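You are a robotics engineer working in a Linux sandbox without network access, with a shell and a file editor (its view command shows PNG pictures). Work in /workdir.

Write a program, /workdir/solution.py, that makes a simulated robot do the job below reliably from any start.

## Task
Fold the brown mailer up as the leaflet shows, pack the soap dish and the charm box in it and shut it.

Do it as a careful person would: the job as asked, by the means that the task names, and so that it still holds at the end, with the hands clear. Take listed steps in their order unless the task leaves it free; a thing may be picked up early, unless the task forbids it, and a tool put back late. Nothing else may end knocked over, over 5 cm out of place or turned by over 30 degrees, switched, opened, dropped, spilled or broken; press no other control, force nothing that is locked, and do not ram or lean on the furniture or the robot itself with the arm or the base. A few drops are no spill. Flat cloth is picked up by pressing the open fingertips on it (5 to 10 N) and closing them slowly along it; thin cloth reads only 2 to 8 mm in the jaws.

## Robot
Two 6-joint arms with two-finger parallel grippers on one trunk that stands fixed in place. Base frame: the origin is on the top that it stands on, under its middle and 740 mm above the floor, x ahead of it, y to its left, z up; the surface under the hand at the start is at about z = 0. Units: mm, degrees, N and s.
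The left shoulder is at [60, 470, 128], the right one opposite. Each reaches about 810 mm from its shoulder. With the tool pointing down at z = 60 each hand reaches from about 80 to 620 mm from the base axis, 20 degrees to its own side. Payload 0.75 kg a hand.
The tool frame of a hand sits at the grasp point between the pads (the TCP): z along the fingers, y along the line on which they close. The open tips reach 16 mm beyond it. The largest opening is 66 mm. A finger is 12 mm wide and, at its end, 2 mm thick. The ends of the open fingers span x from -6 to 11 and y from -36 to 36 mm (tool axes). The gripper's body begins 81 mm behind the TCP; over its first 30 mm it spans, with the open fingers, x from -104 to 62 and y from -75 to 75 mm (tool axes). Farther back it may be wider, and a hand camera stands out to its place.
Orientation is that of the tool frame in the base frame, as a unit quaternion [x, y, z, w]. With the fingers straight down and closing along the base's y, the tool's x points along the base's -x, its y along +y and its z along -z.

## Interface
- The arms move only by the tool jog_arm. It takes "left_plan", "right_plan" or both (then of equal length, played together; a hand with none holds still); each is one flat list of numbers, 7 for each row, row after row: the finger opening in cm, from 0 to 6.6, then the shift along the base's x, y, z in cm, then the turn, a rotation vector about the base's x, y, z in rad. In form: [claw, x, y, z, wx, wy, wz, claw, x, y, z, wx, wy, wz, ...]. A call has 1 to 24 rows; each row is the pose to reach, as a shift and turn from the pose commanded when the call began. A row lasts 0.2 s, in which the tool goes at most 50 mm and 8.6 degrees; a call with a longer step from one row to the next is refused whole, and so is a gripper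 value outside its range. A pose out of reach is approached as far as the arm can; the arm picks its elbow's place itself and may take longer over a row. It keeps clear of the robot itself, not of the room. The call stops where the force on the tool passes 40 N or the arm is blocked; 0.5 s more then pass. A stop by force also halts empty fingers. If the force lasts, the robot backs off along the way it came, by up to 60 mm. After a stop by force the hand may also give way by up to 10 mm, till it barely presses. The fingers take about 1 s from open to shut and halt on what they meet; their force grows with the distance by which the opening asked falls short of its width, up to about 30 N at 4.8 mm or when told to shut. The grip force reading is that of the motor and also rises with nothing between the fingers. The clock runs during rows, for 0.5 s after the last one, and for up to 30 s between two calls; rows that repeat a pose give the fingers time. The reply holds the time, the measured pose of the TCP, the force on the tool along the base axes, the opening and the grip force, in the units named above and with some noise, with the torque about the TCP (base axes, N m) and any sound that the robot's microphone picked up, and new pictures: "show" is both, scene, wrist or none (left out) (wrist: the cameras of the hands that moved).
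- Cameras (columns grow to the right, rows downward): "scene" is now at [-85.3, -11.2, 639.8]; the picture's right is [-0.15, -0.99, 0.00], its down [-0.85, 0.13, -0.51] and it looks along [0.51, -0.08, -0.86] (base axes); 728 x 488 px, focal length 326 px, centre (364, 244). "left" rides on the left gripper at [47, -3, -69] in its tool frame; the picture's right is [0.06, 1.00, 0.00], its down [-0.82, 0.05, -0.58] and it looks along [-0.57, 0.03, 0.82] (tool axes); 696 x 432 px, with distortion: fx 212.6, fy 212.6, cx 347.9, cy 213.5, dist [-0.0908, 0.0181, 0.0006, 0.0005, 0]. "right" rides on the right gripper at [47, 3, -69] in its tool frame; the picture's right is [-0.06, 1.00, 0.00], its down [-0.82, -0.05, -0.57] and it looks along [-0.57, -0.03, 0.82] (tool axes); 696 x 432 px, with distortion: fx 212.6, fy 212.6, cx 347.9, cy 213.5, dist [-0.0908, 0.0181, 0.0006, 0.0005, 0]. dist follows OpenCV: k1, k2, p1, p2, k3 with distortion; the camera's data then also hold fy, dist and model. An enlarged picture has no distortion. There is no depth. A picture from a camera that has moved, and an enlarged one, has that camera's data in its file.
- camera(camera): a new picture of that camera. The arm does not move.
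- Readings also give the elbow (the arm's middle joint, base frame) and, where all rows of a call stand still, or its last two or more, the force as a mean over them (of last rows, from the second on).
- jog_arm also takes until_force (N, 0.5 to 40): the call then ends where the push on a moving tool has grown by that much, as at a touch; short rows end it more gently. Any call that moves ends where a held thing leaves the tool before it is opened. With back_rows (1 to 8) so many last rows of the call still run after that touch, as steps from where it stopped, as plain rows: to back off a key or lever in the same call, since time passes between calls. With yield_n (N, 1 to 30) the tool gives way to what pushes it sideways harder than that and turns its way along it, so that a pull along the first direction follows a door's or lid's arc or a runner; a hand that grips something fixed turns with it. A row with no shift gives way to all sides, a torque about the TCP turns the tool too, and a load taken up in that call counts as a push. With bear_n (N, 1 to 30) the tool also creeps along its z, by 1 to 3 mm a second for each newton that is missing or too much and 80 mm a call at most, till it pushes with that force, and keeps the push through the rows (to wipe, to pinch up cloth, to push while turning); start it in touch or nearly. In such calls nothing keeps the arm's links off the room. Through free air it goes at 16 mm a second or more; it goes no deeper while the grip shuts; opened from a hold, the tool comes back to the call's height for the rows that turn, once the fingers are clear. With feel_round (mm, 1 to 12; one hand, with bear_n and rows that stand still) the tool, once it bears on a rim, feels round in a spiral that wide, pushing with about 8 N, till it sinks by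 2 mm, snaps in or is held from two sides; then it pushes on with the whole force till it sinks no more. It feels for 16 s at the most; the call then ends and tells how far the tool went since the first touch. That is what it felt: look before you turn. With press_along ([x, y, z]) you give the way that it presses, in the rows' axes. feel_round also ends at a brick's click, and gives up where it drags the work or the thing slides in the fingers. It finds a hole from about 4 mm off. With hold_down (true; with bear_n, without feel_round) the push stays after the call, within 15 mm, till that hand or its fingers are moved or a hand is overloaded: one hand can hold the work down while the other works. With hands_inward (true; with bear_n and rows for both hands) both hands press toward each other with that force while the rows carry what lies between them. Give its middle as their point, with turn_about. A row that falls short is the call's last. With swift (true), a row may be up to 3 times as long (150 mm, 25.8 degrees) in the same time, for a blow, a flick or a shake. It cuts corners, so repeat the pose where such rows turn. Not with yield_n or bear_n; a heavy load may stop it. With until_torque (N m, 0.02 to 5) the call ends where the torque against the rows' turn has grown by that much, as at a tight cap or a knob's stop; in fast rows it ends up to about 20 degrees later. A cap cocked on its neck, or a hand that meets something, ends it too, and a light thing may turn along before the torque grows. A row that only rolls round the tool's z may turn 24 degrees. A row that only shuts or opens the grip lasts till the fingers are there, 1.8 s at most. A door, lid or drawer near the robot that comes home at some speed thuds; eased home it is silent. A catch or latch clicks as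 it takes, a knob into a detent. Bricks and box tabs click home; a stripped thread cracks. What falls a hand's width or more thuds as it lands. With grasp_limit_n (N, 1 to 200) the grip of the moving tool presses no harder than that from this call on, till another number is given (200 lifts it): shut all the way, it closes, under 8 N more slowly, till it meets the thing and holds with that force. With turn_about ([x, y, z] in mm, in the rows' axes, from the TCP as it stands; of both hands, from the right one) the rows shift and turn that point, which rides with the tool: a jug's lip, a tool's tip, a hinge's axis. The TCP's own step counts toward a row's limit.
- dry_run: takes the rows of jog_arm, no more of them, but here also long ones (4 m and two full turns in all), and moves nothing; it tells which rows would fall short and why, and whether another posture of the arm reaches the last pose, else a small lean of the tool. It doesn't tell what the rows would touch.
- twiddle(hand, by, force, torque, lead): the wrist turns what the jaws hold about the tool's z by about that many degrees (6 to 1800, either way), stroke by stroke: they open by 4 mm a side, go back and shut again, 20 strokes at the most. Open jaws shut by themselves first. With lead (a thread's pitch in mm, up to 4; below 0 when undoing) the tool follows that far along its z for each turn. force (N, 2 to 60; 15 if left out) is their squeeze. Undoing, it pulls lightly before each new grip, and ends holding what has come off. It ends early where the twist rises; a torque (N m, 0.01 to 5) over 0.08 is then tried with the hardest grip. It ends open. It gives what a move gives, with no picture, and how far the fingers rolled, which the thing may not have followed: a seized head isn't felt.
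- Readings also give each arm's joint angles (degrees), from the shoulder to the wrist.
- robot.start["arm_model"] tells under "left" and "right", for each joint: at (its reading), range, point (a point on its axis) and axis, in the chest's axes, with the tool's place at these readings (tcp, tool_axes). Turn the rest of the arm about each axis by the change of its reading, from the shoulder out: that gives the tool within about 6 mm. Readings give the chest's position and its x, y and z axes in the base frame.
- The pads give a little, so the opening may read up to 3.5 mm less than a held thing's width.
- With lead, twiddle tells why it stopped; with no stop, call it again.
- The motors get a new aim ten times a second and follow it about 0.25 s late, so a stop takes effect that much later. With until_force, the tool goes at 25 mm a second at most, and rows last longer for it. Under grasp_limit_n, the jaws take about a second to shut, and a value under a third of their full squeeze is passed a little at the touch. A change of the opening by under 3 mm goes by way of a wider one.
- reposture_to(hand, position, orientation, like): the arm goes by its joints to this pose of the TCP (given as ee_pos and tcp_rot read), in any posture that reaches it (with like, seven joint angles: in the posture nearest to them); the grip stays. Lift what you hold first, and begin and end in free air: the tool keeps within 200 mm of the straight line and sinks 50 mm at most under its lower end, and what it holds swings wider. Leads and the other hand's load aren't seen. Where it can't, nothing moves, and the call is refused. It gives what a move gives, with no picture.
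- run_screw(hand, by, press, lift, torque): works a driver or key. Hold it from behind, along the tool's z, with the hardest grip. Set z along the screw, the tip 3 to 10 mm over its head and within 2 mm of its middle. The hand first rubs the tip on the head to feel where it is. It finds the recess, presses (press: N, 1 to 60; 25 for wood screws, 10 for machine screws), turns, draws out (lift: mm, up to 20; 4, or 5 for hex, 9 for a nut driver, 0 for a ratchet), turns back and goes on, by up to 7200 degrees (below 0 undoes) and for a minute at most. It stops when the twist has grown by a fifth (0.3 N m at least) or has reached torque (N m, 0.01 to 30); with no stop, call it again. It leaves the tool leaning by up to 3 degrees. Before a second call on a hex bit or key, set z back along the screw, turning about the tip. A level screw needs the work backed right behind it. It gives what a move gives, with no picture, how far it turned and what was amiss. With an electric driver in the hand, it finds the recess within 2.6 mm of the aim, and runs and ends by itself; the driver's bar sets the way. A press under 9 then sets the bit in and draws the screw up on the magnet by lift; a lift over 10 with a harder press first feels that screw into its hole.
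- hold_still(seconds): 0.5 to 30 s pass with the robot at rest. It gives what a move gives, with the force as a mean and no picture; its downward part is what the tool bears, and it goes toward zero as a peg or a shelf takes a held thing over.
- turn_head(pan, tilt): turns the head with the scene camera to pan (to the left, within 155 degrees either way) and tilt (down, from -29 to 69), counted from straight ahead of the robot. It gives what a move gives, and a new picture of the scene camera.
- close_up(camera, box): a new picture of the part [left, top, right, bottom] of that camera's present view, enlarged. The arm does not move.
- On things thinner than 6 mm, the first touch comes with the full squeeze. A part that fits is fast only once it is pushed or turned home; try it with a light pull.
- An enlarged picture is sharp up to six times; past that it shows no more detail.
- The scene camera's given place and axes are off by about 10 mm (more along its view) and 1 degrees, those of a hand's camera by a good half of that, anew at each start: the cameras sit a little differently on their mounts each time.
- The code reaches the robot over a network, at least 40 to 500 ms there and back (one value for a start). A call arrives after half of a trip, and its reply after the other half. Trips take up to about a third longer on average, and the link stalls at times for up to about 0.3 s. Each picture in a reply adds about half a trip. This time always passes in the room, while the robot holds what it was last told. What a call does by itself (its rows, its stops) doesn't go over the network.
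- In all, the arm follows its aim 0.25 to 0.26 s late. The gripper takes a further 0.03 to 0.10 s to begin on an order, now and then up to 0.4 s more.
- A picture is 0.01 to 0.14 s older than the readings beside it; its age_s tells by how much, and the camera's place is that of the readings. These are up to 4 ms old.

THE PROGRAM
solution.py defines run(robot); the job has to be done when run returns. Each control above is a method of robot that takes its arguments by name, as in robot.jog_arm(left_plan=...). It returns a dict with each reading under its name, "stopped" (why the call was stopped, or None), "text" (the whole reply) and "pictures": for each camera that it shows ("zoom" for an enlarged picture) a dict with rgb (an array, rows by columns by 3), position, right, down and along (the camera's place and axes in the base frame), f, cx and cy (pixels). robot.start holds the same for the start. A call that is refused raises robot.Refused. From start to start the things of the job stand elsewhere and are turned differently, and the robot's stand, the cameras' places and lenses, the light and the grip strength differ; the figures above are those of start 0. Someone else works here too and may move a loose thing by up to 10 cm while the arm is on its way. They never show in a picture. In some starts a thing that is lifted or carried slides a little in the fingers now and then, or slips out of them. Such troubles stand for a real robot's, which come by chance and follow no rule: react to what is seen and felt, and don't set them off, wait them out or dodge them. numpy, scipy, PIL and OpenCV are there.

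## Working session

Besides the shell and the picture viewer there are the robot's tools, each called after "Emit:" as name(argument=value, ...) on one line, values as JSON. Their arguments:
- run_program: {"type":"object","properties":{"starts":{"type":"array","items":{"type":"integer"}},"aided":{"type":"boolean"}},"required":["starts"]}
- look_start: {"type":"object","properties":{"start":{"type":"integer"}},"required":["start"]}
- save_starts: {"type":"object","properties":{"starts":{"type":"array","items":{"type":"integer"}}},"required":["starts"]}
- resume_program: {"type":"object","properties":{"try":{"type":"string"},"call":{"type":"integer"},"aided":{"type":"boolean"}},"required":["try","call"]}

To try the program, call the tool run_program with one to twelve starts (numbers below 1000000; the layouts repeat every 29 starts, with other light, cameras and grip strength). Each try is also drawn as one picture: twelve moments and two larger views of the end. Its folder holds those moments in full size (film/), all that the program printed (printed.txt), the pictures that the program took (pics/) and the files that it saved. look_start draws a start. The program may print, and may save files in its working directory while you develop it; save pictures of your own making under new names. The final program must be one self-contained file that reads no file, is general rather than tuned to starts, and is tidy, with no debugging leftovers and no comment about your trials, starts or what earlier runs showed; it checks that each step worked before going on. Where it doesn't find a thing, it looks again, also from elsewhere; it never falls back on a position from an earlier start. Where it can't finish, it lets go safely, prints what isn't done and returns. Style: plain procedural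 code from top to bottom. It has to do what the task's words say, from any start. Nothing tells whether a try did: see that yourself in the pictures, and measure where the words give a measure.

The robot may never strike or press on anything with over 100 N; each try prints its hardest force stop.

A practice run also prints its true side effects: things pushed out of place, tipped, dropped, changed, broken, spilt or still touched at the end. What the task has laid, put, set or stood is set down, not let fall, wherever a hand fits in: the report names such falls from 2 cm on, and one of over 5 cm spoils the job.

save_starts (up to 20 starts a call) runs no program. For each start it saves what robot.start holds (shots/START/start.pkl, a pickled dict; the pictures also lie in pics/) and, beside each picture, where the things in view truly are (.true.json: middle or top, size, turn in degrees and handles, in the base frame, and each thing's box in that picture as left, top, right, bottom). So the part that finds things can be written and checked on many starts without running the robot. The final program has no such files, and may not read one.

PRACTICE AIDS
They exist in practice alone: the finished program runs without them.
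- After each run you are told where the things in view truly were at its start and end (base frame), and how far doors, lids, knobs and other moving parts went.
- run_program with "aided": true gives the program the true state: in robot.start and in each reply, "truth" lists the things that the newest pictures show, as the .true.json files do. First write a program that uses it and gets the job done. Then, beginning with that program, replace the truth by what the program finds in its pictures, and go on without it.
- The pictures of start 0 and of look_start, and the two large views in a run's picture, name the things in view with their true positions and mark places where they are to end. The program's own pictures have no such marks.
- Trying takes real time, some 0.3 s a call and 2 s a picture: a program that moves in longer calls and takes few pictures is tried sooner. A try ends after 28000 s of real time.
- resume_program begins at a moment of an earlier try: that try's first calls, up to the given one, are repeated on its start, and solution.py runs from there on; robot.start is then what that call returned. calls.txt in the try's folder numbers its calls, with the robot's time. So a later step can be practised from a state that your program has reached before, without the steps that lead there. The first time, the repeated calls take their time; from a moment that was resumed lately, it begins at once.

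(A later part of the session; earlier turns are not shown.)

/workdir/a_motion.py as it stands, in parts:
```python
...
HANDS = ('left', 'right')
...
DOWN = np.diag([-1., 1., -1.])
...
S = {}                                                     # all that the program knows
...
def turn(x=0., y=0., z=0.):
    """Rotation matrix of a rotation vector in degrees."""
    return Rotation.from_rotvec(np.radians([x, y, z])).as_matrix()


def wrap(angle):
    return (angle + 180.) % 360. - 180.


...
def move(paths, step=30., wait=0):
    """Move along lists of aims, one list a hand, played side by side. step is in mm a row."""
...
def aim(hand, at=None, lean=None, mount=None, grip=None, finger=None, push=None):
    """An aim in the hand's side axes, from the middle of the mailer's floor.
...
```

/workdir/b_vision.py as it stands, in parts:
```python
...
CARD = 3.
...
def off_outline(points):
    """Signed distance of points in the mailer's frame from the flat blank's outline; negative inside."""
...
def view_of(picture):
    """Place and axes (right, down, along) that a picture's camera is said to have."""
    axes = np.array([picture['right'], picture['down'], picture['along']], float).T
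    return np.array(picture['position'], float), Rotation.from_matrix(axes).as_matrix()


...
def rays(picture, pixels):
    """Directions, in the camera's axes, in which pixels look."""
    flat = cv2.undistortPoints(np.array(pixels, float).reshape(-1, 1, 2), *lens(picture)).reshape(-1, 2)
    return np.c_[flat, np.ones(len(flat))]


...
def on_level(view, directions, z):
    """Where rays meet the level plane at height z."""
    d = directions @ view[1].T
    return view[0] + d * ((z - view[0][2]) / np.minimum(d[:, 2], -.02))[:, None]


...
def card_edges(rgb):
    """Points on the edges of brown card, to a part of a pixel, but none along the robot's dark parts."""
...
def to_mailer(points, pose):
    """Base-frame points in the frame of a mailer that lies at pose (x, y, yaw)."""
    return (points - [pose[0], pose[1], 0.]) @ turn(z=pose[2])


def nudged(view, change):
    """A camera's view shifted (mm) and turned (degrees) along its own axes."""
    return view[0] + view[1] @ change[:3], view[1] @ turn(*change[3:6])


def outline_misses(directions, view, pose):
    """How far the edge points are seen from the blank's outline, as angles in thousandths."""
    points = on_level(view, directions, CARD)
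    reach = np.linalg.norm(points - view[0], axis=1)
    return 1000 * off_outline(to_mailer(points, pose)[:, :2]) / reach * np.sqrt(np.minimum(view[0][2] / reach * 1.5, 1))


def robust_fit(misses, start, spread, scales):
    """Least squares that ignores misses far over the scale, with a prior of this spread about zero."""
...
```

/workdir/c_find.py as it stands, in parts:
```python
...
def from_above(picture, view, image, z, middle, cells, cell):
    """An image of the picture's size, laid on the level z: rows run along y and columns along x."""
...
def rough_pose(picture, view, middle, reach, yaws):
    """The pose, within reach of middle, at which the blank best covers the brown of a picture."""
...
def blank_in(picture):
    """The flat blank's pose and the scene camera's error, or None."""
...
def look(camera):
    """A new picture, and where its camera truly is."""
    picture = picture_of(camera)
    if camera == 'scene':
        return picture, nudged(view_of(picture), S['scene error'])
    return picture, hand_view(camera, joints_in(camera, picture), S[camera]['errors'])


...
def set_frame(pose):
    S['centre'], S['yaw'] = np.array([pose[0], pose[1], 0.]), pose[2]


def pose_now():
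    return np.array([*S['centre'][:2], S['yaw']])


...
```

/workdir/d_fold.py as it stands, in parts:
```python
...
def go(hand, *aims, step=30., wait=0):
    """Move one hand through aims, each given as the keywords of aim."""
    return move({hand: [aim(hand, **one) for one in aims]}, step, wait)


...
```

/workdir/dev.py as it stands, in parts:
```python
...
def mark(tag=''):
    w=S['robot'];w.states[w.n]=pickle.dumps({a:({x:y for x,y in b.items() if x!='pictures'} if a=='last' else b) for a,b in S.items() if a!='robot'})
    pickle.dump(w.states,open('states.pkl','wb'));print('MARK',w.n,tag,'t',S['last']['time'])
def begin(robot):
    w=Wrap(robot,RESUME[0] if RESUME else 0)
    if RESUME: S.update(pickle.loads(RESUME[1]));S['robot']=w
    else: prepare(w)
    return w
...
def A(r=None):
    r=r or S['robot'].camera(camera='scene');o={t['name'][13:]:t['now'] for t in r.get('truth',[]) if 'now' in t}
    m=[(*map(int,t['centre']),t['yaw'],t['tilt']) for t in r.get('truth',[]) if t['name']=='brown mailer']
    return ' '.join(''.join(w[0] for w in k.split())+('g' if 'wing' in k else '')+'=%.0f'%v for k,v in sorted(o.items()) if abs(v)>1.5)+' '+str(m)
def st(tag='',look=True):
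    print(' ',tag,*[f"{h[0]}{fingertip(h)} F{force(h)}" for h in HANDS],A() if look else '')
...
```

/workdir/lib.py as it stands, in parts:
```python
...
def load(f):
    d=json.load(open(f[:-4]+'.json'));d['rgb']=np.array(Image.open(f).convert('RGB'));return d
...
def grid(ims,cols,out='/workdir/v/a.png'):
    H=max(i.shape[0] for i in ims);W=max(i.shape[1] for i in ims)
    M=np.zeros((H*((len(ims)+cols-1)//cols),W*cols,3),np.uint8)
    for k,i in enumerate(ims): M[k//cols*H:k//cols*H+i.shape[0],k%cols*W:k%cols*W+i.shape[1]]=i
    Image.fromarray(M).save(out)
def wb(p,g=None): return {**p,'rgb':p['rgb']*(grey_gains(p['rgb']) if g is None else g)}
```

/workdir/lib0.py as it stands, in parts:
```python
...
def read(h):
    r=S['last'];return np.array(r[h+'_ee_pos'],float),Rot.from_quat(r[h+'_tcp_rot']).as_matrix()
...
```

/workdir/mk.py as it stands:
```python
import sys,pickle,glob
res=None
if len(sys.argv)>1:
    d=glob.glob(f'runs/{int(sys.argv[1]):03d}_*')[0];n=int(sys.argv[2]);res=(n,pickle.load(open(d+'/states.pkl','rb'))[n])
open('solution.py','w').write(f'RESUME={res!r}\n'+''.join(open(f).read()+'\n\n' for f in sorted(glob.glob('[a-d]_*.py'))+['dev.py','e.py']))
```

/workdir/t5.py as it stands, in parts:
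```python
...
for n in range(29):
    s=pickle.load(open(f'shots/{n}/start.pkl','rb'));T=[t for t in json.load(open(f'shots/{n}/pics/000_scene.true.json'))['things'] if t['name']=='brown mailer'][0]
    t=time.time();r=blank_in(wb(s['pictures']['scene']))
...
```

Emit:
resume_program(try="028_start16", call=21, aided=true)

```text
start 16: the program ran to its end; ended at 83 s after 48 calls; force stops 1, the hardest at 42 N; side effects: none; picture: runs/032_start16/film.png
truly, at the start (base frame, mm): brown mailer middle [215.0, -18.0, 2.0], turned 88.0 degrees; soap dish middle [146.0, 312.0, 9.0], turned -58.0 degrees; brown mailer inside top [211.0, -18.0, 3.0], turned 88.0 degrees; charm box middle [223.0, -353.0, 9.0], turned 34.0 degrees; brown mailer right front ear middle [303.0, 89.0, 2.0], turned to -0.0 degrees (shut 90.0, open 0.0); brown mailer right outer wall middle [219.0, 100.0, 2.0], turned to -0.0 degrees (shut 90.0, open 0.0); brown mailer right wall top middle [219.0, 132.0, 2.0], turned to 0.0 degrees (shut 90.0, open 0.0); brown mailer right inner wall middle [220.0, 165.0, 2.0], turned to 0.0 degrees (shut 90.0, open 0.0); brown mailer front wall middle [301.0, -21.0, 2.0], turned to 0.0 degrees (shut 90.0, open 0.0); brown mailer left front ear middle [296.0, -131.0, 2.0], turned to -0.0 degrees (shut 90.0, open 0.0); brown mailer right back ear middle [134.0, 94.0, 2.0], turned to 0.0 degrees (shut 90.0, open 0.0); brown mailer left wall top middle [211.0, -169.0, 2.0], turned to 0.0 degrees (shut 90.0, open 0.0); brown mailer left outer wall middle [212.0, -136.0, 2.0], turned to -0.0 degrees (shut 90.0, open 0.0); brown mailer left inner wall middle [210.0, -201.0, 2.0], turned to 0.0 degrees (shut 90.0, open 0.0); brown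 mailer back wall middle [129.0, -16.0, 2.0], turned to -0.0 degrees (shut 90.0, open 0.0); brown mailer left back ear middle [127.0, -126.0, 2.0], turned to 0.0 degrees (shut 90.0, open 0.0)
truly, at the end (base frame, mm): brown mailer middle [251.0, -25.0, 2.0], turned 82.0 degrees; soap dish middle [146.0, 312.0, 9.0], turned -58.0 degrees; brown mailer inside top [247.0, -24.0, 3.0], turned 82.0 degrees; charm box middle [223.0, -353.0, 9.0], turned 34.0 degrees; brown mailer front wall middle [335.0, -37.0, 2.0], turned to 1.0 degrees (shut 90.0, open 0.0); brown mailer left outer wall middle [233.0, -142.0, 2.0], turned to 0.0 degrees (shut 90.0, open 0.0); brown mailer back wall middle [165.0, -12.0, 2.0], turned to 0.3 degrees (shut 90.0, open 0.0); brown mailer right back ear middle [183.0, 96.0, 2.0], turned to 0.3 degrees (shut 90.0, open 0.0); brown mailer left front ear middle [318.0, -146.0, 2.0], turned to -0.0 degrees (shut 90.0, open 0.0); brown mailer right outer wall middle [268.0, 92.0, 2.0], turned to 0.1 degrees (shut 90.0, open 0.0); brown mailer left back ear middle [151.0, -121.0, 2.0], turned to -0.0 degrees (shut 90.0, open 0.0); brown mailer left wall top middle [229.0, -174.0, 2.0], turned to 0.1 degrees (shut 90.0, open 0.0); brown mailer right wall top middle [273.0, 124.0, 2.0], turned to 0.0 degrees (shut 90.0, open 0.0); brown mailer right lid wing middle [95.0, 91.0, 17.0], turned to 46.3 degrees (shut 90.0, open 0.0); brown mailer right inner wall middle [278.0, 156.0, 2.0], turned to 0.0 degrees (shut 90.0, open 0.0); brown mailer left inner wall middle [224.0, -206.0, 2.0], turned to 0.1 degrees (shut 90.0, open 0.0)
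truly, parts that move: brown mailer right front ear turns from 90 (shut) to 0 (open) degrees: -0 at the start, -0 to -0 on the way, -0 at the end; brown mailer right outer wall turns from 90 (shut) to 0 (open) degrees: -0 at the start, -0 to 0.1 on the way, 0.1 at the end; brown mailer right wall top turns from 90 (shut) to 0 (open) degrees: 0 at the start, 0 to 0 on the way, 0 at the end; brown mailer right inner wall turns from 90 (shut) to 0 (open) degrees: 0 at the start, 0 to 0 on the way, 0 at the end; brown mailer front wall turns from 90 (shut) to 0 (open) degrees: 0 at the start, 0 to 1.3 on the way, 1 at the end; brown mailer left front ear turns from 90 (shut) to 0 (open) degrees: -0 at the start, -0 to 10.6 on the way, -0 at the end; brown mailer right back ear turns from 90 (shut) to 0 (open) degrees: 0 at the start, 0 to 0.5 on the way, 0.3 at the end; brown mailer left wall top turns from 90 (shut) to 0 (open) degrees: 0 at the start, 0 to 0.1 on the way, 0.1 at the end
F[ 3.2 -0.6 -1.8] r[ 34.8 131.1   5.4] F[ 0.9 -0.  18.9] rlwg=19 [(215, -17, 2, 88.0, 0)]
  50 l[121.3 177.4  22.1] F[11.  -0.9  3.1] r[ 34.9 131.1   5.3] F[ 2.4  0.1 18.8] rlwg=30 [(215, -17, 2, 88.0, 0)]
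   | left hand out of reach, approached as far as the arm can: row 1 (row 1: the arm would meet the robot's body; short by 7.0 mm and 0.0 degrees)
  70 l[101.7 177.6  23.6] F[12.4 -2.2  3.9] r[ 34.9 131.1   5.3] F[ 2.6 -0.6 19.3] rlwg=30 [(215, -17, 2, 88.0, 0)]
   | left hand out of reach, approached as far as the arm can: row 1 (row 1: the arm would meet the robot's body; short by 12.0 mm and 0.0 degrees)
  85 l[101.4 177.6  23.9] F[11.5 -0.5  4.2] r[ 35.  131.2   5.3] F[ 2.9  0.5 19.3] rlwg=31 [(215, -17, 2, 89.0, 0)]
   | left hand out of reach, approached as far as the arm can: row 1 (row 1: the arm would meet the robot's body; short by 10.0 mm and 2.0 degrees)
  grip l[105.9 179.7  23.6] F[17.5 -0.7  7.3] r[ 35.9 131.3   4.9] F[ 5.7 -0.1 21.1] rlwg=31 [(214, -16, 2, 89.0, 0)]
26.2 8.1
   | stopped in row 7 (right hand): the force on the tool passed its limit at 42 N (the readings are from after the stop); the commanded pose is now the measured one
MARK 49 gripped t 67.5
[-2.5  0.7  2. ] 2.9
  15 l[ 75.5 176.1  45.2] F[1.9 1.7 3.3] r[ 31.4 -24.7   7.5] F[-0.4  0.7  0.4] rlwg=75 [(218, -26, 2, 90.0, 0)]
[ 1.4  2.4 -5.2] 2.0
  35 l[ 79.4 167.3  59.6] F[-0.1  2.4 -3.4] r[ 31.  -25.8   8. ] F[0.5 0.8 5.1] bw=3 l=-2 rlwg=87 [(221, -19, 5, 88.0, 2)]
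[ 4.4 19.2 -9.4] 2.0
  60 l[ 82.4 160.4  79.3] F[  3.7  11.7 -18.6] r[ 31.1 -30.1  13.4] F[ 4.6 -1.3 10.5] bw=6 lbe=7 lfe=8 low=8 l=-5 rlwg=81 tf=-3 [(228, -19, 14, 86.0, 8)]
[  8.3  32.  -19. ] 1.9
  85 l[ 86.3 140.7  85.7] F[  9.3  19.5 -20.4] r[ 33.8 -43.   16.4] F[ 5.3 -5.4 12.6] bw=5 lbe=10 lfe=11 low=12 l=-5 rlwg=85 tf=-4 [(243, -22, 19, 82.0, 11)]
   | stopped in row 3 (left hand): the held thing left the tool; the commanded pose is now the measured one
[0. 0. 0.] 0.3
  105 l[ 81.1  63.4 103.4] F[-0.5 -1.8  0.4] r[ 29.2 -28.8  11. ] F[0.1 0.5 0. ] rlwg=46 [(251, -25, 2, 82.0, 0)]
[  5.  -17.2  -5.4] 0.3
  120 l[ 83.   39.2 102.3] F[ 0.9  0.2 -0.5] r[ 29.2 -28.9  11. ] F[-0.4 -0.1 -0.3] rlwg=46 [(251, -25, 2, 82.0, 0)]
[  5.  -15.1  -5.7] 0.3
  130 l[83.  26.3 98.4] F[ 2.9  1.7 -0.2] r[ 29.3 -29.   11. ] F[ 0.1  0.8 -0.2] rlwg=46 [(251, -25, 2, 82.0, 0)]
[  5.2 -14.4  -7. ] 0.3
  138 l[83.2 16.7 92.4] F[2.2 2.  0.3] r[ 29.3 -29.1  11. ] F[0.3 0.5 0.2] rlwg=46 [(251, -25, 2, 82.0, 0)]
MARK 69 over t 81.3
```

```bash
cd /workdir; head -12 runs/032_start16/printed.txt; ls runs/032_start16/pics runs/032_start16/film | grep -v json | tr '\n' ' '; cat d_fold.py | head -30
```

```text
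  hold l[139.8 177.7  70.8] F[ 0.9  0.6 -1.1] r[ 34.6 131.1   5.3] F[ 2.9  0.9 17.1]  [(215, -17, 2, 88.0, 0)]
  edge l[128.1 178.8   1.7] F[6.3 0.3 2.3] r[ 34.6 131.1   5.4] F[ 0.4 -0.6 17.9]  [(215, -17, 2, 88.0, 0)]
  arc l[118.1 178.9  31.6] F[12.4 -0.6  5.6] r[ 34.8 131.1   5.3] F[ 2.6 -0.1 18.3] rlwg=38 [(215, -17, 2, 88.0, 0)]
  pried l[135.4 177.9   5.9] F[-0.3 -0.   1.8] r[ 34.8 131.1   5.3] F[ 1.1 -0.  17.7] rlwg=11 [(215, -17, 2, 88.0, 0)]
  15 l[128.5 177.1   6.5] F[2.1 0.3 0.7] r[ 34.8 131.1   5.4] F[ 0.4 -0.4 17.7] rlwg=11 [(215, -17, 2, 88.0, 0)]
  30 l[125.8 177.   12.7] F[ 3.2 -0.6 -1.8] r[ 34.8 131.1   5.4] F[ 0.9 -0.  18.9] rlwg=19 [(215, -17, 2, 88.0, 0)]
  50 l[121.3 177.4  22.1] F[11.  -0.9  3.1] r[ 34.9 131.1   5.3] F[ 2.4  0.1 18.8] rlwg=30 [(215, -17, 2, 88.0, 0)]
   | left hand out of reach, approached as far as the arm can: row 1 (row 1: the arm would meet the robot's body; short by 7.0 mm and 0.0 degrees)
  70 l[101.7 177.6  23.6] F[12.4 -2.2  3.9] r[ 34.9 131.1   5.3] F[ 2.6 -0.6 19.3] rlwg=30 [(215, -17, 2, 88.0, 0)]
   | left hand out of reach, approached as far as the arm can: row 1 (row 1: the arm would meet the robot's body; short by 12.0 mm and 0.0 degrees)
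  85 l[101.4 177.6  23.9] F[11.5 -0.5  4.2] r[ 35.  131.2   5.3] F[ 2.9  0.5 19.3] rlwg=31 [(215, -17, 2, 89.0, 0)]
   | left hand out of reach, approached as far as the arm can: row 1 (row 1: the arm would meet the robot's body; short by 10.0 mm and 2.0 degrees)
runs/032_start16/film: 00_31s.png 01_42s.png 02_48s.png 03_54s.png 04_57s.png 05_60s.png 06_68s.png 07_71s.png 08_73s.png 09_79s.png 10_82s.png 11_83s.png  runs/032_start16/pics: 028_right.png 033_scene.png 039_scene.png 041_scene.png 043_scene.png 045_scene.png 047_scene.png 049_scene.png 051_scene.png 053_scene.png 055_scene.png 061_scene.png 063_scene.png 065_scene.png 066_scene.png 067_zoom.png 069_scene.png 071_scene.png 073_scene.png 075_scene.png 077_scene.png 078_scene.png 079_zoom.png # ---------------------------------------------------------------- folding

def other(hand):
    return HANDS[1 - HANDS.index(hand)]


def polar(angle):
    return np.array([np.cos(np.radians(angle)), np.sin(np.radians(angle))])


def go(hand, *aims, step=30., wait=0):
    """Move one hand through aims, each given as the keywords of aim."""
    return move({hand: [aim(hand, **one) for one in aims]}, step, wait)


def hold(hand, u, y, lean, push=14., over=70.):
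    """Press the shut fingers on the card, to keep the mailer in its place."""
    go(hand, dict(at=(u, y, over), lean=lean, mount=0, grip=0, finger=0), dict(at=(u, y, 14)), step=40)
    go(hand, dict(at=(u, y, 5)), dict(push=(0, 0, -push)), step=5)


def unhold(hand, to=70.):
    u, y, _ = fingertip(hand)
    go(hand, dict(push=(0, 0, 0)), dict(at=(u, y, to)))


def pry(hand, hinge, out, radius, angle=42., press=4., lift=2.):
    """Bend a flat flap up a little: press a fingertip against its edge and carry the edge along its arc."""
    out, up = np.array([*out, 0.]), np.array([0., 0., 1.])
    root = np.array([*hinge, 2.])
```

View /workdir/runs/032_start16/film.png

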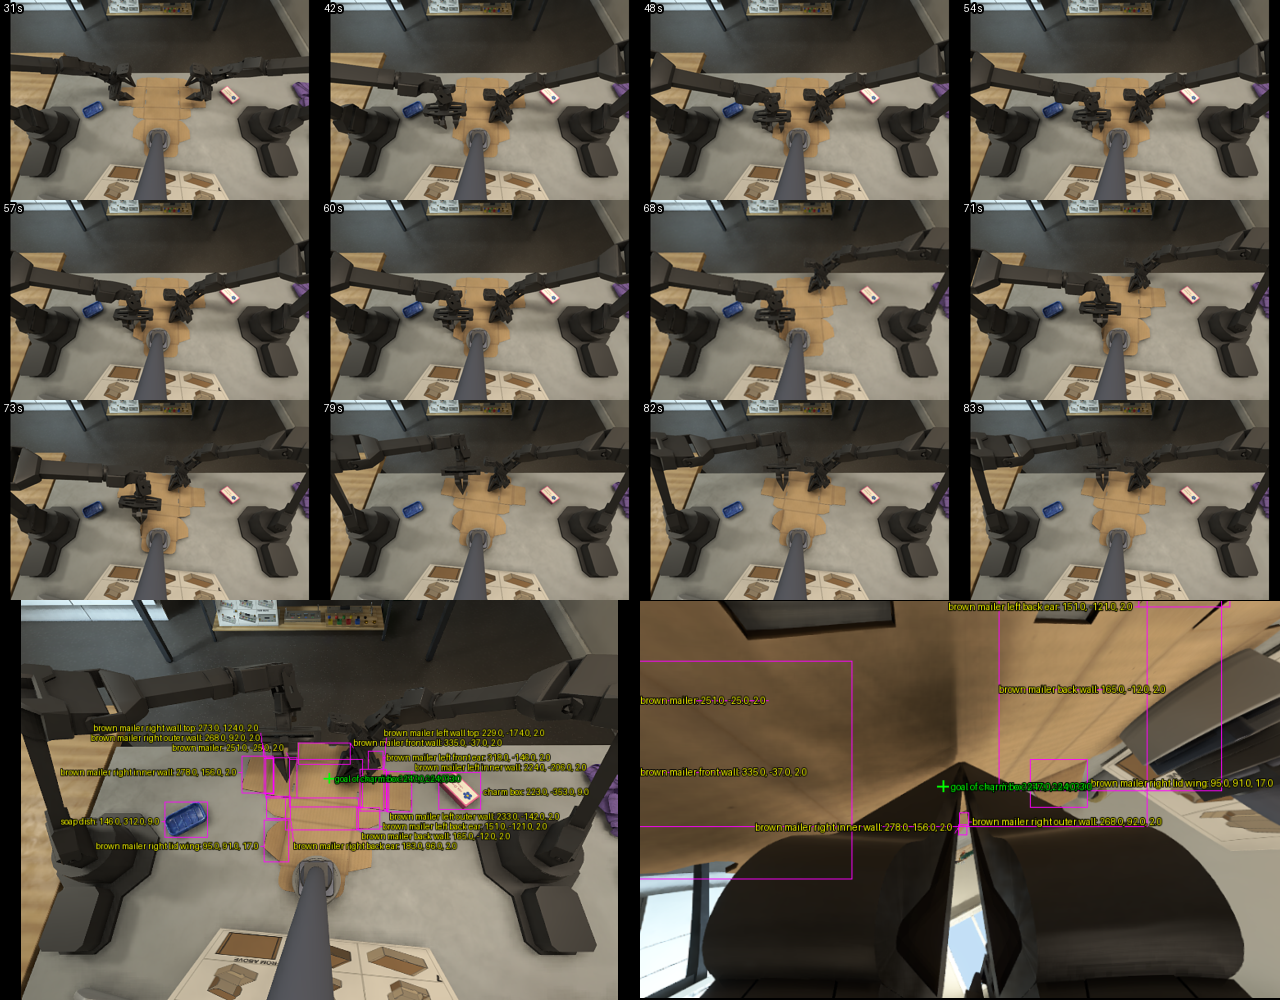

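```bash
cd /workdir; cat > t8.py <<'EOF'
from lib import *
ims=[]
for n in range(29):
    s=pickle.load(open(f'shots/{n}/start.pkl','rb'));p=wb(s['pictures']['scene']);T={t['name']:t for t in json.load(open(f'shots/{n}/pics/000_scene.true.json'))['things']}
    pose,e=blank_in(p);v=nudged(view_of(p),e);m=T['brown mailer'];d=pose-[*m['centre'][:2],m['yaw']]
    Rz=turn(z=-d[2]);v=(Rz@(v[0]-[*pose[:2],0])+[*m['centre'][:2],0],Rz@v[1])
    im=from_above(p,v,np.uint8(np.clip(p['rgb'],0,255)),0,(150,0),300,3.3)
    g=im.max(2).astype(float);pts=[]
    for r in range(40,260,4):
        row=g[r];c=[k for k in range(165,290) if row[k-3]>115 and row[k+2:k+8].max()<100 and row[k+2:k+8].min()>5]
        if c: pts.append((150+(c[-1]-150-1)*3.3,(r-150)*3.3))
    o=''
    if len(pts)>10:
        pts=np.array(pts);best=max(((np.sum(abs((pts-a)@np.array([(b-a)[1],-(b-a)[0]])/np.linalg.norm(b-a))<6),i,j) for i,a in enumerate(pts) for j,b in enumerate(pts) if j>i+5))
        a,b=pts[best[1]],pts[best[2]];nn=np.array([(b-a)[1],-(b-a)[0]])/np.linalg.norm(b-a)
        o='edge dist %.0f normal %.0f x@y0 %.0f | centre to edge %.0f'%(a@nn,np.degrees(np.arctan2(nn[1],nn[0])),a@nn/nn[0],(a-m['centre'][:2])@nn)
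    print(n,m['centre'][:2],m['yaw'],o,[np.int32(T[k]['centre'][:2]).tolist() for k in('soap dish','charm box') if k in T])
    im=np.ascontiguousarray(im.transpose(1,0,2)[::-1,::-1]);cv2.putText(im,str(n),(3,14),0,.5,(255,255,0));ims.append(im[40:260])
grid(ims,6)
EOF
python3 t8.py
cat > e.py <<'EOF'
def run(robot):
    robot=begin(robot)
    h='left'
    go(h,dict(at=(150,100,90),lean=(0,0),mount=0,grip=0,finger=0))
    def ok(p,R):
        p0,R0=S[h]['sent'];r=robot.dry_run(left_plan=[0.,*map(float,(p-p0)/10),*map(float,Rotation.from_matrix(R@R0.T).as_rotvec())])
        return r['text']
    for z,tilt in((8,45),(20,45),(40,45),(70,45),(120,45),(200,45)):
        R=turn(x=-tilt)@turn(z=-90)@DOWN;lo,hi=0.,130.
        for _ in range(6):
            m=(lo+hi)/2;t=ok(np.array([0,m,z])-16*R[:,2],R)
            if 'body' in t: lo=m
            else: hi=m
        print(z,lo,hi,t[:150])
EOF
python3 mk.py 28 21
```

```text
0 [99.0, -143.0] -97.0 edge dist 472 normal -10 x@y0 479 | centre to edge 349 [[310, -415], [183, 131]]
1 [202.0, 26.0] 93.0 edge dist 371 normal -0 x@y0 371 | centre to edge 169 [[235, 400], [27, -192]]
2 [176.0, -4.0] 75.0 edge dist 371 normal -0 x@y0 371 | centre to edge 195 [[63, 269], [185, -298]]
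3 [214.0, -6.0] 54.0 edge dist 368 normal -1 x@y0 368 | centre to edge 154 [[199, 308], [139, -269]]
4 [204.0, -6.0] 113.0 edge dist 368 normal -0 x@y0 368 | centre to edge 164 [[174, 316], [228, -292]]
5 [179.0, -11.0] 112.0 edge dist 368 normal -0 x@y0 368 | centre to edge 189 [[266, 284], [251, -348]]
6 [167.0, 60.0] -51.0 edge dist 528 normal 1 x@y0 528 | centre to edge 360 [[65, -316], [143, 325]]
7 [118.0, -41.0] 92.0 edge dist 318 normal -0 x@y0 318 | centre to edge 200 [[221, 286], [30, -337]]
8 [158.0, 50.0] 62.0 edge dist 371 normal -0 x@y0 371 | centre to edge 213 [[190, 361], [258, -290]]
9 [181.0, -19.0] 80.0 edge dist 371 normal -0 x@y0 371 | centre to edge 190 [[117, 319], [290, -229]]
10 [189.0, -24.0] 78.0 edge dist 371 normal -0 x@y0 371 | centre to edge 182 [[64, 221], [141, -287]]
11 [165.0, -61.0] 62.0 edge dist 371 normal -0 x@y0 371 | centre to edge 206 [[177, 260], [150, -346]]
12 [191.0, -39.0] 57.0 edge dist 369 normal -1 x@y0 369 | centre to edge 177 [[35, 268], [276, -264]]
13 [211.0, 19.0] 114.0 edge dist 371 normal -0 x@y0 371 | centre to edge 160 [[210, 336], [79, -281]]
14 [188.0, -48.0] 53.0 edge dist 371 normal -0 x@y0 371 | centre to edge 183 [[235, 227], [149, -296]]
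15 [171.0, 98.0] 108.0 edge dist 371 normal -0 x@y0 371 | centre to edge 200 [[226, 423], [127, -322]]
16 [215.0, -18.0] 88.0 edge dist 371 normal -0 x@y0 371 | centre to edge 156 [[146, 312], [223, -353]]
17 [195.0, 46.0] 111.0 edge dist 368 normal -0 x@y0 368 | centre to edge 173 [[270, 399], [205, -271]]
18 [202.0, 54.0] 74.0 edge dist 371 normal -0 x@y0 371 | centre to edge 169 [[138, 315], [88, -287]]
19 [227.0, -28.0] 72.0 edge dist 371 normal -0 x@y0 371 | centre to edge 144 [[124, 200], [77, -281]]
20 [222.0, 25.0] 105.0 edge dist 371 normal -0 x@y0 371 | centre to edge 149 [[24, 261], [76, -277]]
21 [184.0, -60.0] 93.0 edge dist 368 normal -0 x@y0 368 | centre to edge 184 [[159, 315], [254, -395]]
22 [238.0, -16.0] 79.0 edge dist 371 normal 1 x@y0 371 | centre to edge 133 [[270, 337], [94, -293]]
23 [154.0, -5.0] 57.0 edge dist 371 normal -0 x@y0 371 | centre to edge 217 [[92, 311], [278, -180]]
24 [176.0, -54.0] 60.0 edge dist 371 normal -0 x@y0 371 | centre to edge 195 [[216, 256], [260, -348]]
25 [168.0, 59.0] 103.0 edge dist 368 normal 1 x@y0 368 | centre to edge 200 [[276, 314], [253, -292]]
26 [196.0, 3.0] 111.0 edge dist 371 normal 1 x@y0 371 | centre to edge 175 [[124, 313], [134, -302]]
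27 [210.0, -53.0] 116.0 edge dist 368 normal -0 x@y0 368 | centre to edge 158 [[90, 328], [195, -324]]
28 [178.0, -16.0] 91.0 edge dist 368 normal -0 x@y0 368 | centre to edge 190 [[198, 345], [119, -292]]
```

View /workdir/v/a.png

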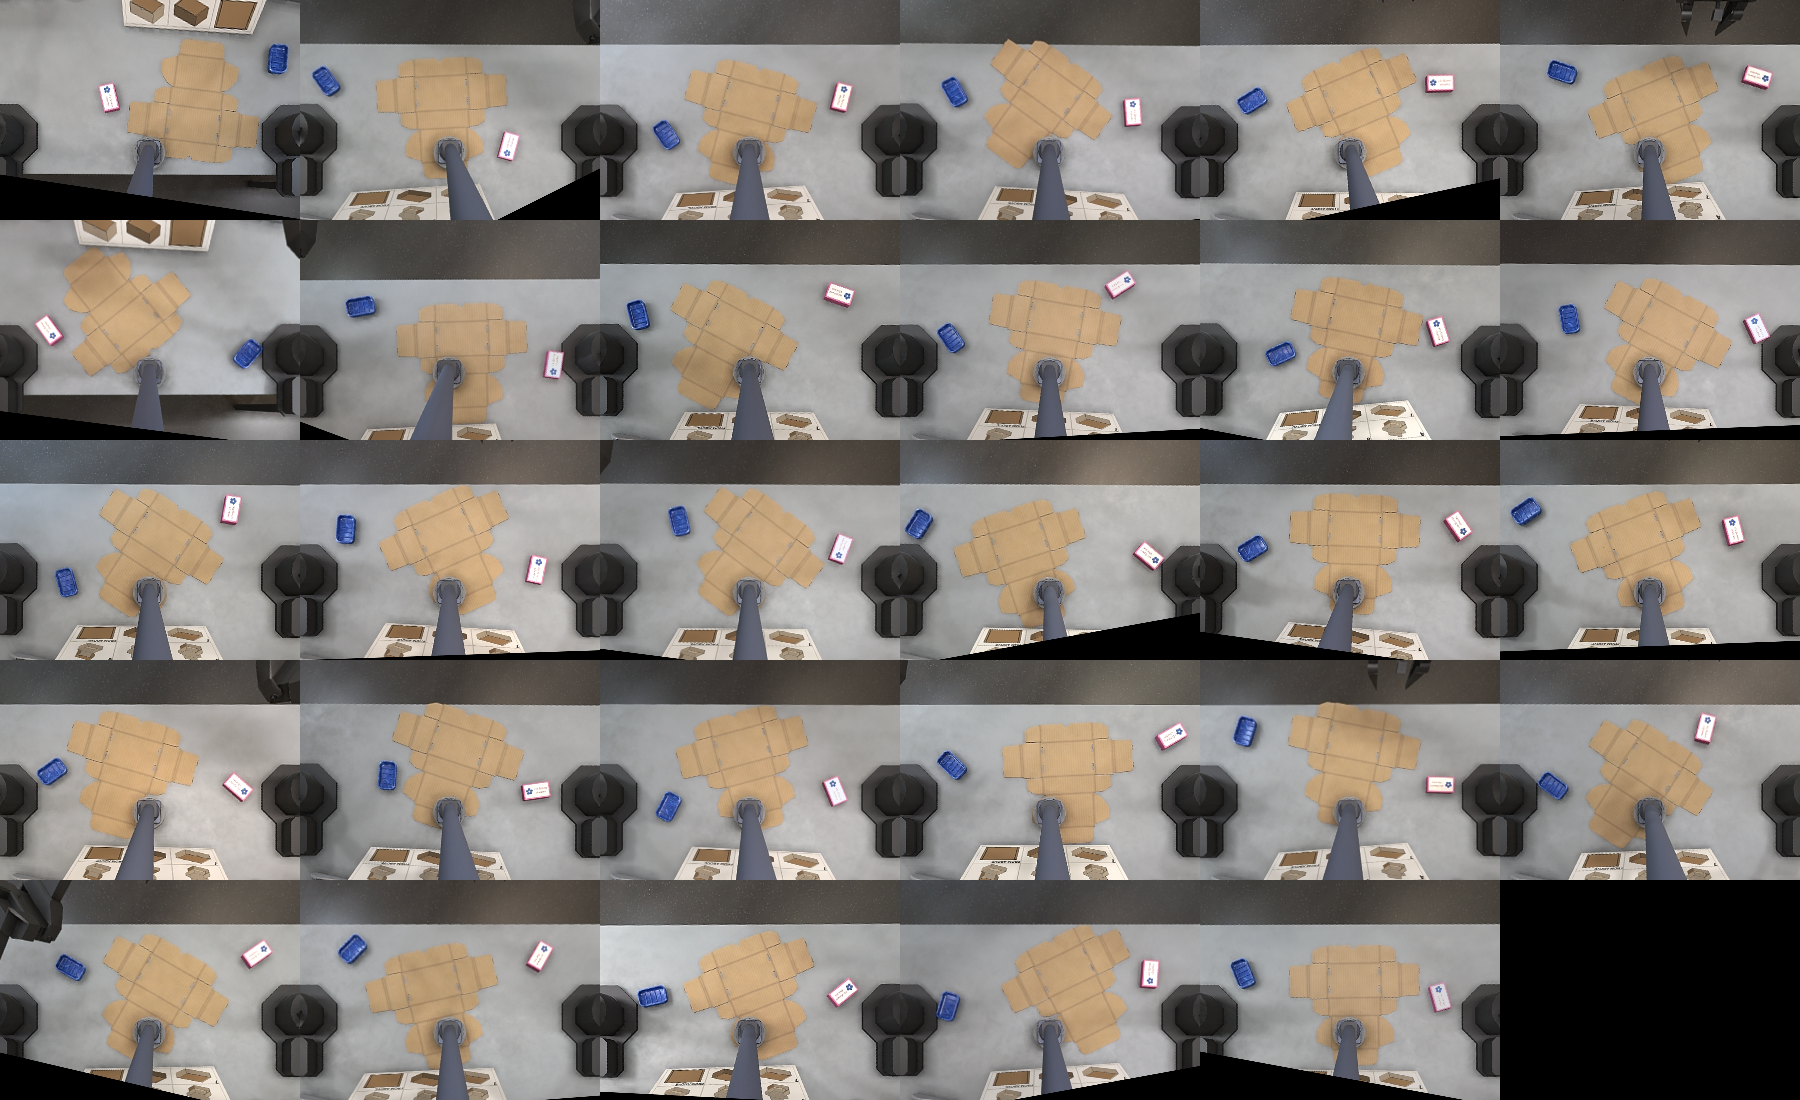

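Emit:
resume_program(try="028_start16", call=21)

```text
start 16: the program ran to its end; ended at 43 s after 37 calls; force stops 0; side effects: none; picture: runs/033_start16/film.png
truly, at the start (base frame, mm): brown mailer middle [215.0, -18.0, 2.0], turned 88.0 degrees; soap dish middle [146.0, 312.0, 9.0], turned -58.0 degrees; brown mailer inside top [211.0, -18.0, 3.0], turned 88.0 degrees; charm box middle [223.0, -353.0, 9.0], turned 34.0 degrees; brown mailer right front ear middle [303.0, 89.0, 2.0], turned to -0.0 degrees (shut 90.0, open 0.0); brown mailer right outer wall middle [219.0, 100.0, 2.0], turned to -0.0 degrees (shut 90.0, open 0.0); brown mailer right wall top middle [219.0, 132.0, 2.0], turned to 0.0 degrees (shut 90.0, open 0.0); brown mailer right inner wall middle [220.0, 165.0, 2.0], turned to 0.0 degrees (shut 90.0, open 0.0); brown mailer front wall middle [301.0, -21.0, 2.0], turned to 0.0 degrees (shut 90.0, open 0.0); brown mailer left front ear middle [296.0, -131.0, 2.0], turned to -0.0 degrees (shut 90.0, open 0.0); brown mailer right back ear middle [134.0, 94.0, 2.0], turned to 0.0 degrees (shut 90.0, open 0.0); brown mailer left wall top middle [211.0, -169.0, 2.0], turned to 0.0 degrees (shut 90.0, open 0.0); brown mailer left outer wall middle [212.0, -136.0, 2.0], turned to -0.0 degrees (shut 90.0, open 0.0); brown mailer left inner wall middle [210.0, -201.0, 2.0], turned to 0.0 degrees (shut 90.0, open 0.0); brown mailer back wall middle [129.0, -16.0, 2.0], turned to -0.0 degrees (shut 90.0, open 0.0); brown mailer left back ear middle [127.0, -126.0, 2.0], turned to 0.0 degrees (shut 90.0, open 0.0)
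truly, at the end (base frame, mm): brown mailer middle [215.0, -18.0, 2.0], turned 88.0 degrees; soap dish middle [146.0, 312.0, 9.0], turned -58.0 degrees; brown mailer inside top [211.0, -18.0, 3.0], turned 88.0 degrees; charm box middle [223.0, -353.0, 9.0], turned 34.0 degrees; brown mailer left outer wall middle [212.0, -136.0, 2.0], turned to -0.0 degrees (shut 90.0, open 0.0); brown mailer left wall top middle [211.0, -169.0, 2.0], turned to 0.0 degrees (shut 90.0, open 0.0); brown mailer left inner wall middle [210.0, -201.0, 2.0], turned to 0.0 degrees (shut 90.0, open 0.0); brown mailer left back ear middle [127.0, -126.0, 2.0], turned to 0.0 degrees (shut 90.0, open 0.0); brown mailer left front ear middle [296.0, -131.0, 2.0], turned to -0.0 degrees (shut 90.0, open 0.0); brown mailer right back ear middle [134.0, 94.0, 2.0], turned to 0.0 degrees (shut 90.0, open 0.0); brown mailer right lid wing middle [47.0, 85.0, 2.0], turned to 0.0 degrees (shut 90.0, open 0.0); brown mailer right wall top middle [219.0, 132.0, 2.0], turned to 0.0 degrees (shut 90.0, open 0.0); brown mailer right outer wall middle [219.0, 100.0, 2.0], turned to -0.0 degrees (shut 90.0, open 0.0); brown mailer right inner wall middle [220.0, 165.0, 2.0], turned to 0.0 degrees (shut 90.0, open 0.0); brown mailer back wall middle [129.0, -16.0, 2.0], turned to -0.0 degrees (shut 90.0, open 0.0); brown mailer front wall middle [301.0, -21.0, 2.0], turned to 0.0 degrees (shut 90.0, open 0.0)
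truly, parts that move: brown mailer right front ear turns from 90 (shut) to 0 (open) degrees: -0 at the start, -0 to -0 on the way, -0 at the end; brown mailer right outer wall turns from 90 (shut) to 0 (open) degrees: -0 at the start, -0 to -0 on the way, -0 at the end; brown mailer right wall top turns from 90 (shut) to 0 (open) degrees: 0 at the start, 0 to 0 on the way, 0 at the end; brown mailer right inner wall turns from 90 (shut) to 0 (open) degrees: 0 at the start, 0 to 0 on the way, 0 at the end; brown mailer front wall turns from 90 (shut) to 0 (open) degrees: 0 at the start, 0 to 0 on the way, 0 at the end; brown mailer left front ear turns from 90 (shut) to 0 (open) degrees: -0 at the start, -0 to -0 on the way, -0 at the end; brown mailer right back ear turns from 90 (shut) to 0 (open) degrees: 0 at the start, 0 to 0 on the way, 0 at the end; brown mailer left wall top turns from 90 (shut) to 0 (open) degrees: 0 at the start, 0 to 0 on the way, 0 at the end
8 30.46875 32.5 left hand would fall short: row 1 (row 1: the arm would meet the robot's body; short by 39.0 mm and 10.0 degrees; no clear posture reaches the last po
20 34.53125 36.5625 left hand would fall short: row 1 (row 1: the arm would meet the robot's body; short by 33.0 mm and 9.0 degrees; no clear posture reaches the last pos
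40 38.59375 40.625 left hand would fall short: row 1 (row 1: the arm would meet the robot's body; short by 22.0 mm and 6.0 degrees; no clear posture reaches the last pos
70 32.5 34.53125 every row is in reach
120 16.25 18.28125 every row is in reach
200 0.0 2.03125 every row is in reach
```

```bash
cd /workdir; cat >> c_find.py <<'EOF'


def table_edge():
    """How far ahead the table reaches."""
    picture, view = look('scene')
    level = from_above(picture, view, picture['rgb'].max(2), 0., (350., 0.), 151, 3.)
    dark = np.nonzero(np.percentile(level, 70, axis=0) < 110)[0]
    return 350. + 3 * (dark[0] - 75) if len(dark) else np.inf


def track_flat(keep=lambda x, y: np.ones(len(x), bool), within=12.):
    """Bring the mailer's pose up to date from the edges of those of its parts that still lie flat."""
    picture, view = look('scene')
    pose = pose_now()
    if within > 20:
        pose = rough_pose(picture, view, pose[:2], within, pose[2] + np.arange(-30, 31, 2))
    directions = rays(picture, card_edges(picture['rgb']))
    x, y, _ = points = to_mailer(on_level(view, directions, CARD), pose).T
    directions = directions[keep(x, y) & (abs(off_outline(points[:2].T)) < 12)]
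    change = robust_fit(lambda c: outline_misses(directions, view, pose + c), np.zeros(3), np.array([15, 15, 6.]),
                        (12, 6, 3, 1.5))
    good = np.sum(abs(outline_misses(directions, view, pose + change)) < 2)
    print('   track', pose + change, pose + change - pose_now(), good, len(directions))
    if good > 40:
        set_frame(pose + change)
    return good > 40
EOF
python3 - <<'EOF'
s=open('d_fold.py').read()
s+='''

def slide(goal):
    """Drag the blank to a pose, with a fingertip of each hand pressed on it."""
    for _ in range(4):
        start = pose_now()
        change = np.r_[goal[:2] - start[:2], wrap(goal[2] - start[2])]
        if np.hypot(*change[:2]) < 7 and abs(change[2]) < 3:
            return
        move({hand: [aim(hand, (115, 0, 60), (20, 0), 0, 0, 0), aim(hand, (115, 0, 13))] for hand in HANDS}, step=40)
        move({hand: [aim(hand, (115, 0, 4.5), push=(0, 0, -5))] for hand in HANDS}, step=5)
        st('down')
        paths = {hand: [] for hand in HANDS}
        for part in (.25, .5, .75, 1.):
            set_frame(start + part * change)
            for hand in HANDS:
                one = aim(hand, (115, 0, 4.5), (20, 0), 0)
                one['push'] = np.r_[1.5 * change[:2] / max(np.hypot(*change[:2]), 10), -5.]
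                paths[hand].append(one)
        move(paths, step=12)
        st('slid')
        move({hand: [aim(hand, push=(0, 0, 0)), aim(hand, (125, 0, 30)), aim(hand, (190, 40, 110))] for hand in HANDS})
        track_flat(within=60)
'''
open('d_fold.py','w').write(s)
EOF
cat > e.py <<'EOF'
def run(robot):
    robot=begin(robot)
    move({h:[aim(h,(220,0,150),(10,0))] for h in HANDS})
    e=table_edge();print('edge',e);track_flat()
    slide(np.array([min(300,e-60),0,90.]));print(A());mark('slid')
EOF
python3 mk.py 28 21
```

```text
(no output)
```

Emit:
resume_program(try="028_start16", call=21, aided=true)

```text
start 16: the program ran to its end; ended at 53 s after 18 calls; force stops 0; side effects: none; picture: runs/034_start16/film.png
truly, at the start (base frame, mm): brown mailer middle [215.0, -18.0, 2.0], turned 88.0 degrees; soap dish middle [146.0, 312.0, 9.0], turned -58.0 degrees; brown mailer inside top [211.0, -18.0, 3.0], turned 88.0 degrees; charm box middle [223.0, -353.0, 9.0], turned 34.0 degrees; brown mailer right front ear middle [303.0, 89.0, 2.0], turned to -0.0 degrees (shut 90.0, open 0.0); brown mailer right outer wall middle [219.0, 100.0, 2.0], turned to -0.0 degrees (shut 90.0, open 0.0); brown mailer right wall top middle [219.0, 132.0, 2.0], turned to 0.0 degrees (shut 90.0, open 0.0); brown mailer right inner wall middle [220.0, 165.0, 2.0], turned to 0.0 degrees (shut 90.0, open 0.0); brown mailer front wall middle [301.0, -21.0, 2.0], turned to 0.0 degrees (shut 90.0, open 0.0); brown mailer left front ear middle [296.0, -131.0, 2.0], turned to -0.0 degrees (shut 90.0, open 0.0); brown mailer right back ear middle [134.0, 94.0, 2.0], turned to 0.0 degrees (shut 90.0, open 0.0); brown mailer left wall top middle [211.0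, -169.0, 2.0], turned to 0.0 degrees (shut 90.0, open 0.0); brown mailer left outer wall middle [212.0, -136.0, 2.0], turned to -0.0 degrees (shut 90.0, open 0.0); brown mailer left inner wall middle [210.0, -201.0, 2.0], turned to 0.0 degrees (shut 90.0, open 0.0); brown mailer back wall middle [129.0, -16.0, 2.0], turned to -0.0 degrees (shut 90.0, open 0.0); brown mailer left back ear middle [127.0, -126.0, 2.0], turned to 0.0 degrees (shut 90.0, open 0.0)
truly, at the end (base frame, mm): brown mailer middle [302.0, -1.0, 2.0], turned 90.0 degrees; soap dish middle [146.0, 312.0, 9.0], turned -58.0 degrees; brown mailer inside top [298.0, -1.0, 3.0], turned 90.0 degrees; charm box middle [223.0, -353.0, 9.0], turned 34.0 degrees; brown mailer left inner wall middle [300.0, -184.0, 2.0], turned to 0.0 degrees (shut 90.0, open 0.0); brown mailer right inner wall middle [303.0, 182.0, 2.0], turned to -0.0 degrees (shut 90.0, open 0.0); brown mailer left wall top middle [301.0, -152.0, 2.0], turned to 0.5 degrees (shut 90.0, open 0.0); brown mailer right wall top middle [303.0, 150.0, 2.0], turned to 0.4 degrees (shut 90.0, open 0.0); brown mailer left outer wall middle [301.0, -119.0, 2.0], turned to -0.0 degrees (shut 90.0, open 0.0); brown mailer right outer wall middle [302.0, 117.0, 2.0], turned to -0.0 degrees (shut 90.0, open 0.0); brown mailer left back ear middle [216.0, -110.0, 2.0], turned to 0.1 degrees (shut 90.0, open 0.0); brown mailer right back ear middle [218.0, 109.0, 2.0], turned to 0.0 degrees (shut 90.0, open 0.0); brown mailer left front ear middle [385.0, -112.0, 2.0], turned to 0.1 degrees (shut 90.0, open 0.0); brown mailer right front ear middle [387.0, 108.0, 2.0], turned to 0.0 degrees (shut 90.0, open 0.0); brown mailer left lid wing middle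 [130.0, -99.0, 2.0], turned to 0.0 degrees (shut 90.0, open 0.0); brown mailer right lid wing middle [131.0, 99.0, 2.0], turned to 0.0 degrees (shut 90.0, open 0.0)
truly, parts that move: brown mailer right front ear turns from 90 (shut) to 0 (open) degrees: -0 at the start, -0 to -0 on the way, 0 at the end; brown mailer right outer wall turns from 90 (shut) to 0 (open) degrees: -0 at the start, -0 to -0 on the way, -0 at the end; brown mailer right wall top turns from 90 (shut) to 0 (open) degrees: 0 at the start, 0 to 0.4 on the way, 0.4 at the end; brown mailer right inner wall turns from 90 (shut) to 0 (open) degrees: 0 at the start, 0 to 0 on the way, -0 at the end; brown mailer front wall turns from 90 (shut) to 0 (open) degrees: 0 at the start, 0 to 0.1 on the way, 0.1 at the end; brown mailer left front ear turns from 90 (shut) to 0 (open) degrees: -0 at the start, -0 to 0.1 on the way, 0.1 at the end; brown mailer right back ear turns from 90 (shut) to 0 (open) degrees: 0 at the start, 0 to 0 on the way, 0 at the end; brown mailer left wall top turns from 90 (shut) to 0 (open) degrees: 0 at the start, 0 to 0.5 on the way, 0.5 at the end
edge 365.0
   track [213.8 -17.2  88.3] [ 0.  -0.2 -0. ] 847 901
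  down l[120.4   1.5   4.1] F[ 2.8 -0.3  9.2] r[117.3   1.    3.7] F[ 3.9 -0.2 12.9]  [(215, -18, 2, 88.0, 0)]
  slid l[117.5  -1.    4.1] F[1.9 3.3 6.8] r[114.4   3.7   4.4] F[ 3.4  4.8 11.2]  [(293, -1, 2, 90.0, 0)]
   track [292.7  -0.2  89.7] [-7.3 -0.2 -0.3] 597 639
  down l[118.    2.3   3.8] F[ 4.9  2.3 11.5] r[117.1   1.3   4.1] F[ 3.5  0.2 14.3]  [(294, -1, 2, 90.0, 0)]
  slid l[118.2   1.3   3.8] F[5.3 4.1 9.4] r[116.7   2.4   4.3] F[ 6.3  6.  12.5]  [(301, -1, 2, 90.0, 0)]
   track [300.2   0.1  89.6] [ 0.2  0.1 -0.4] 572 607
 [(302, -1, 2, 90.0, 0)]
MARK 39 slid t 51.8
```

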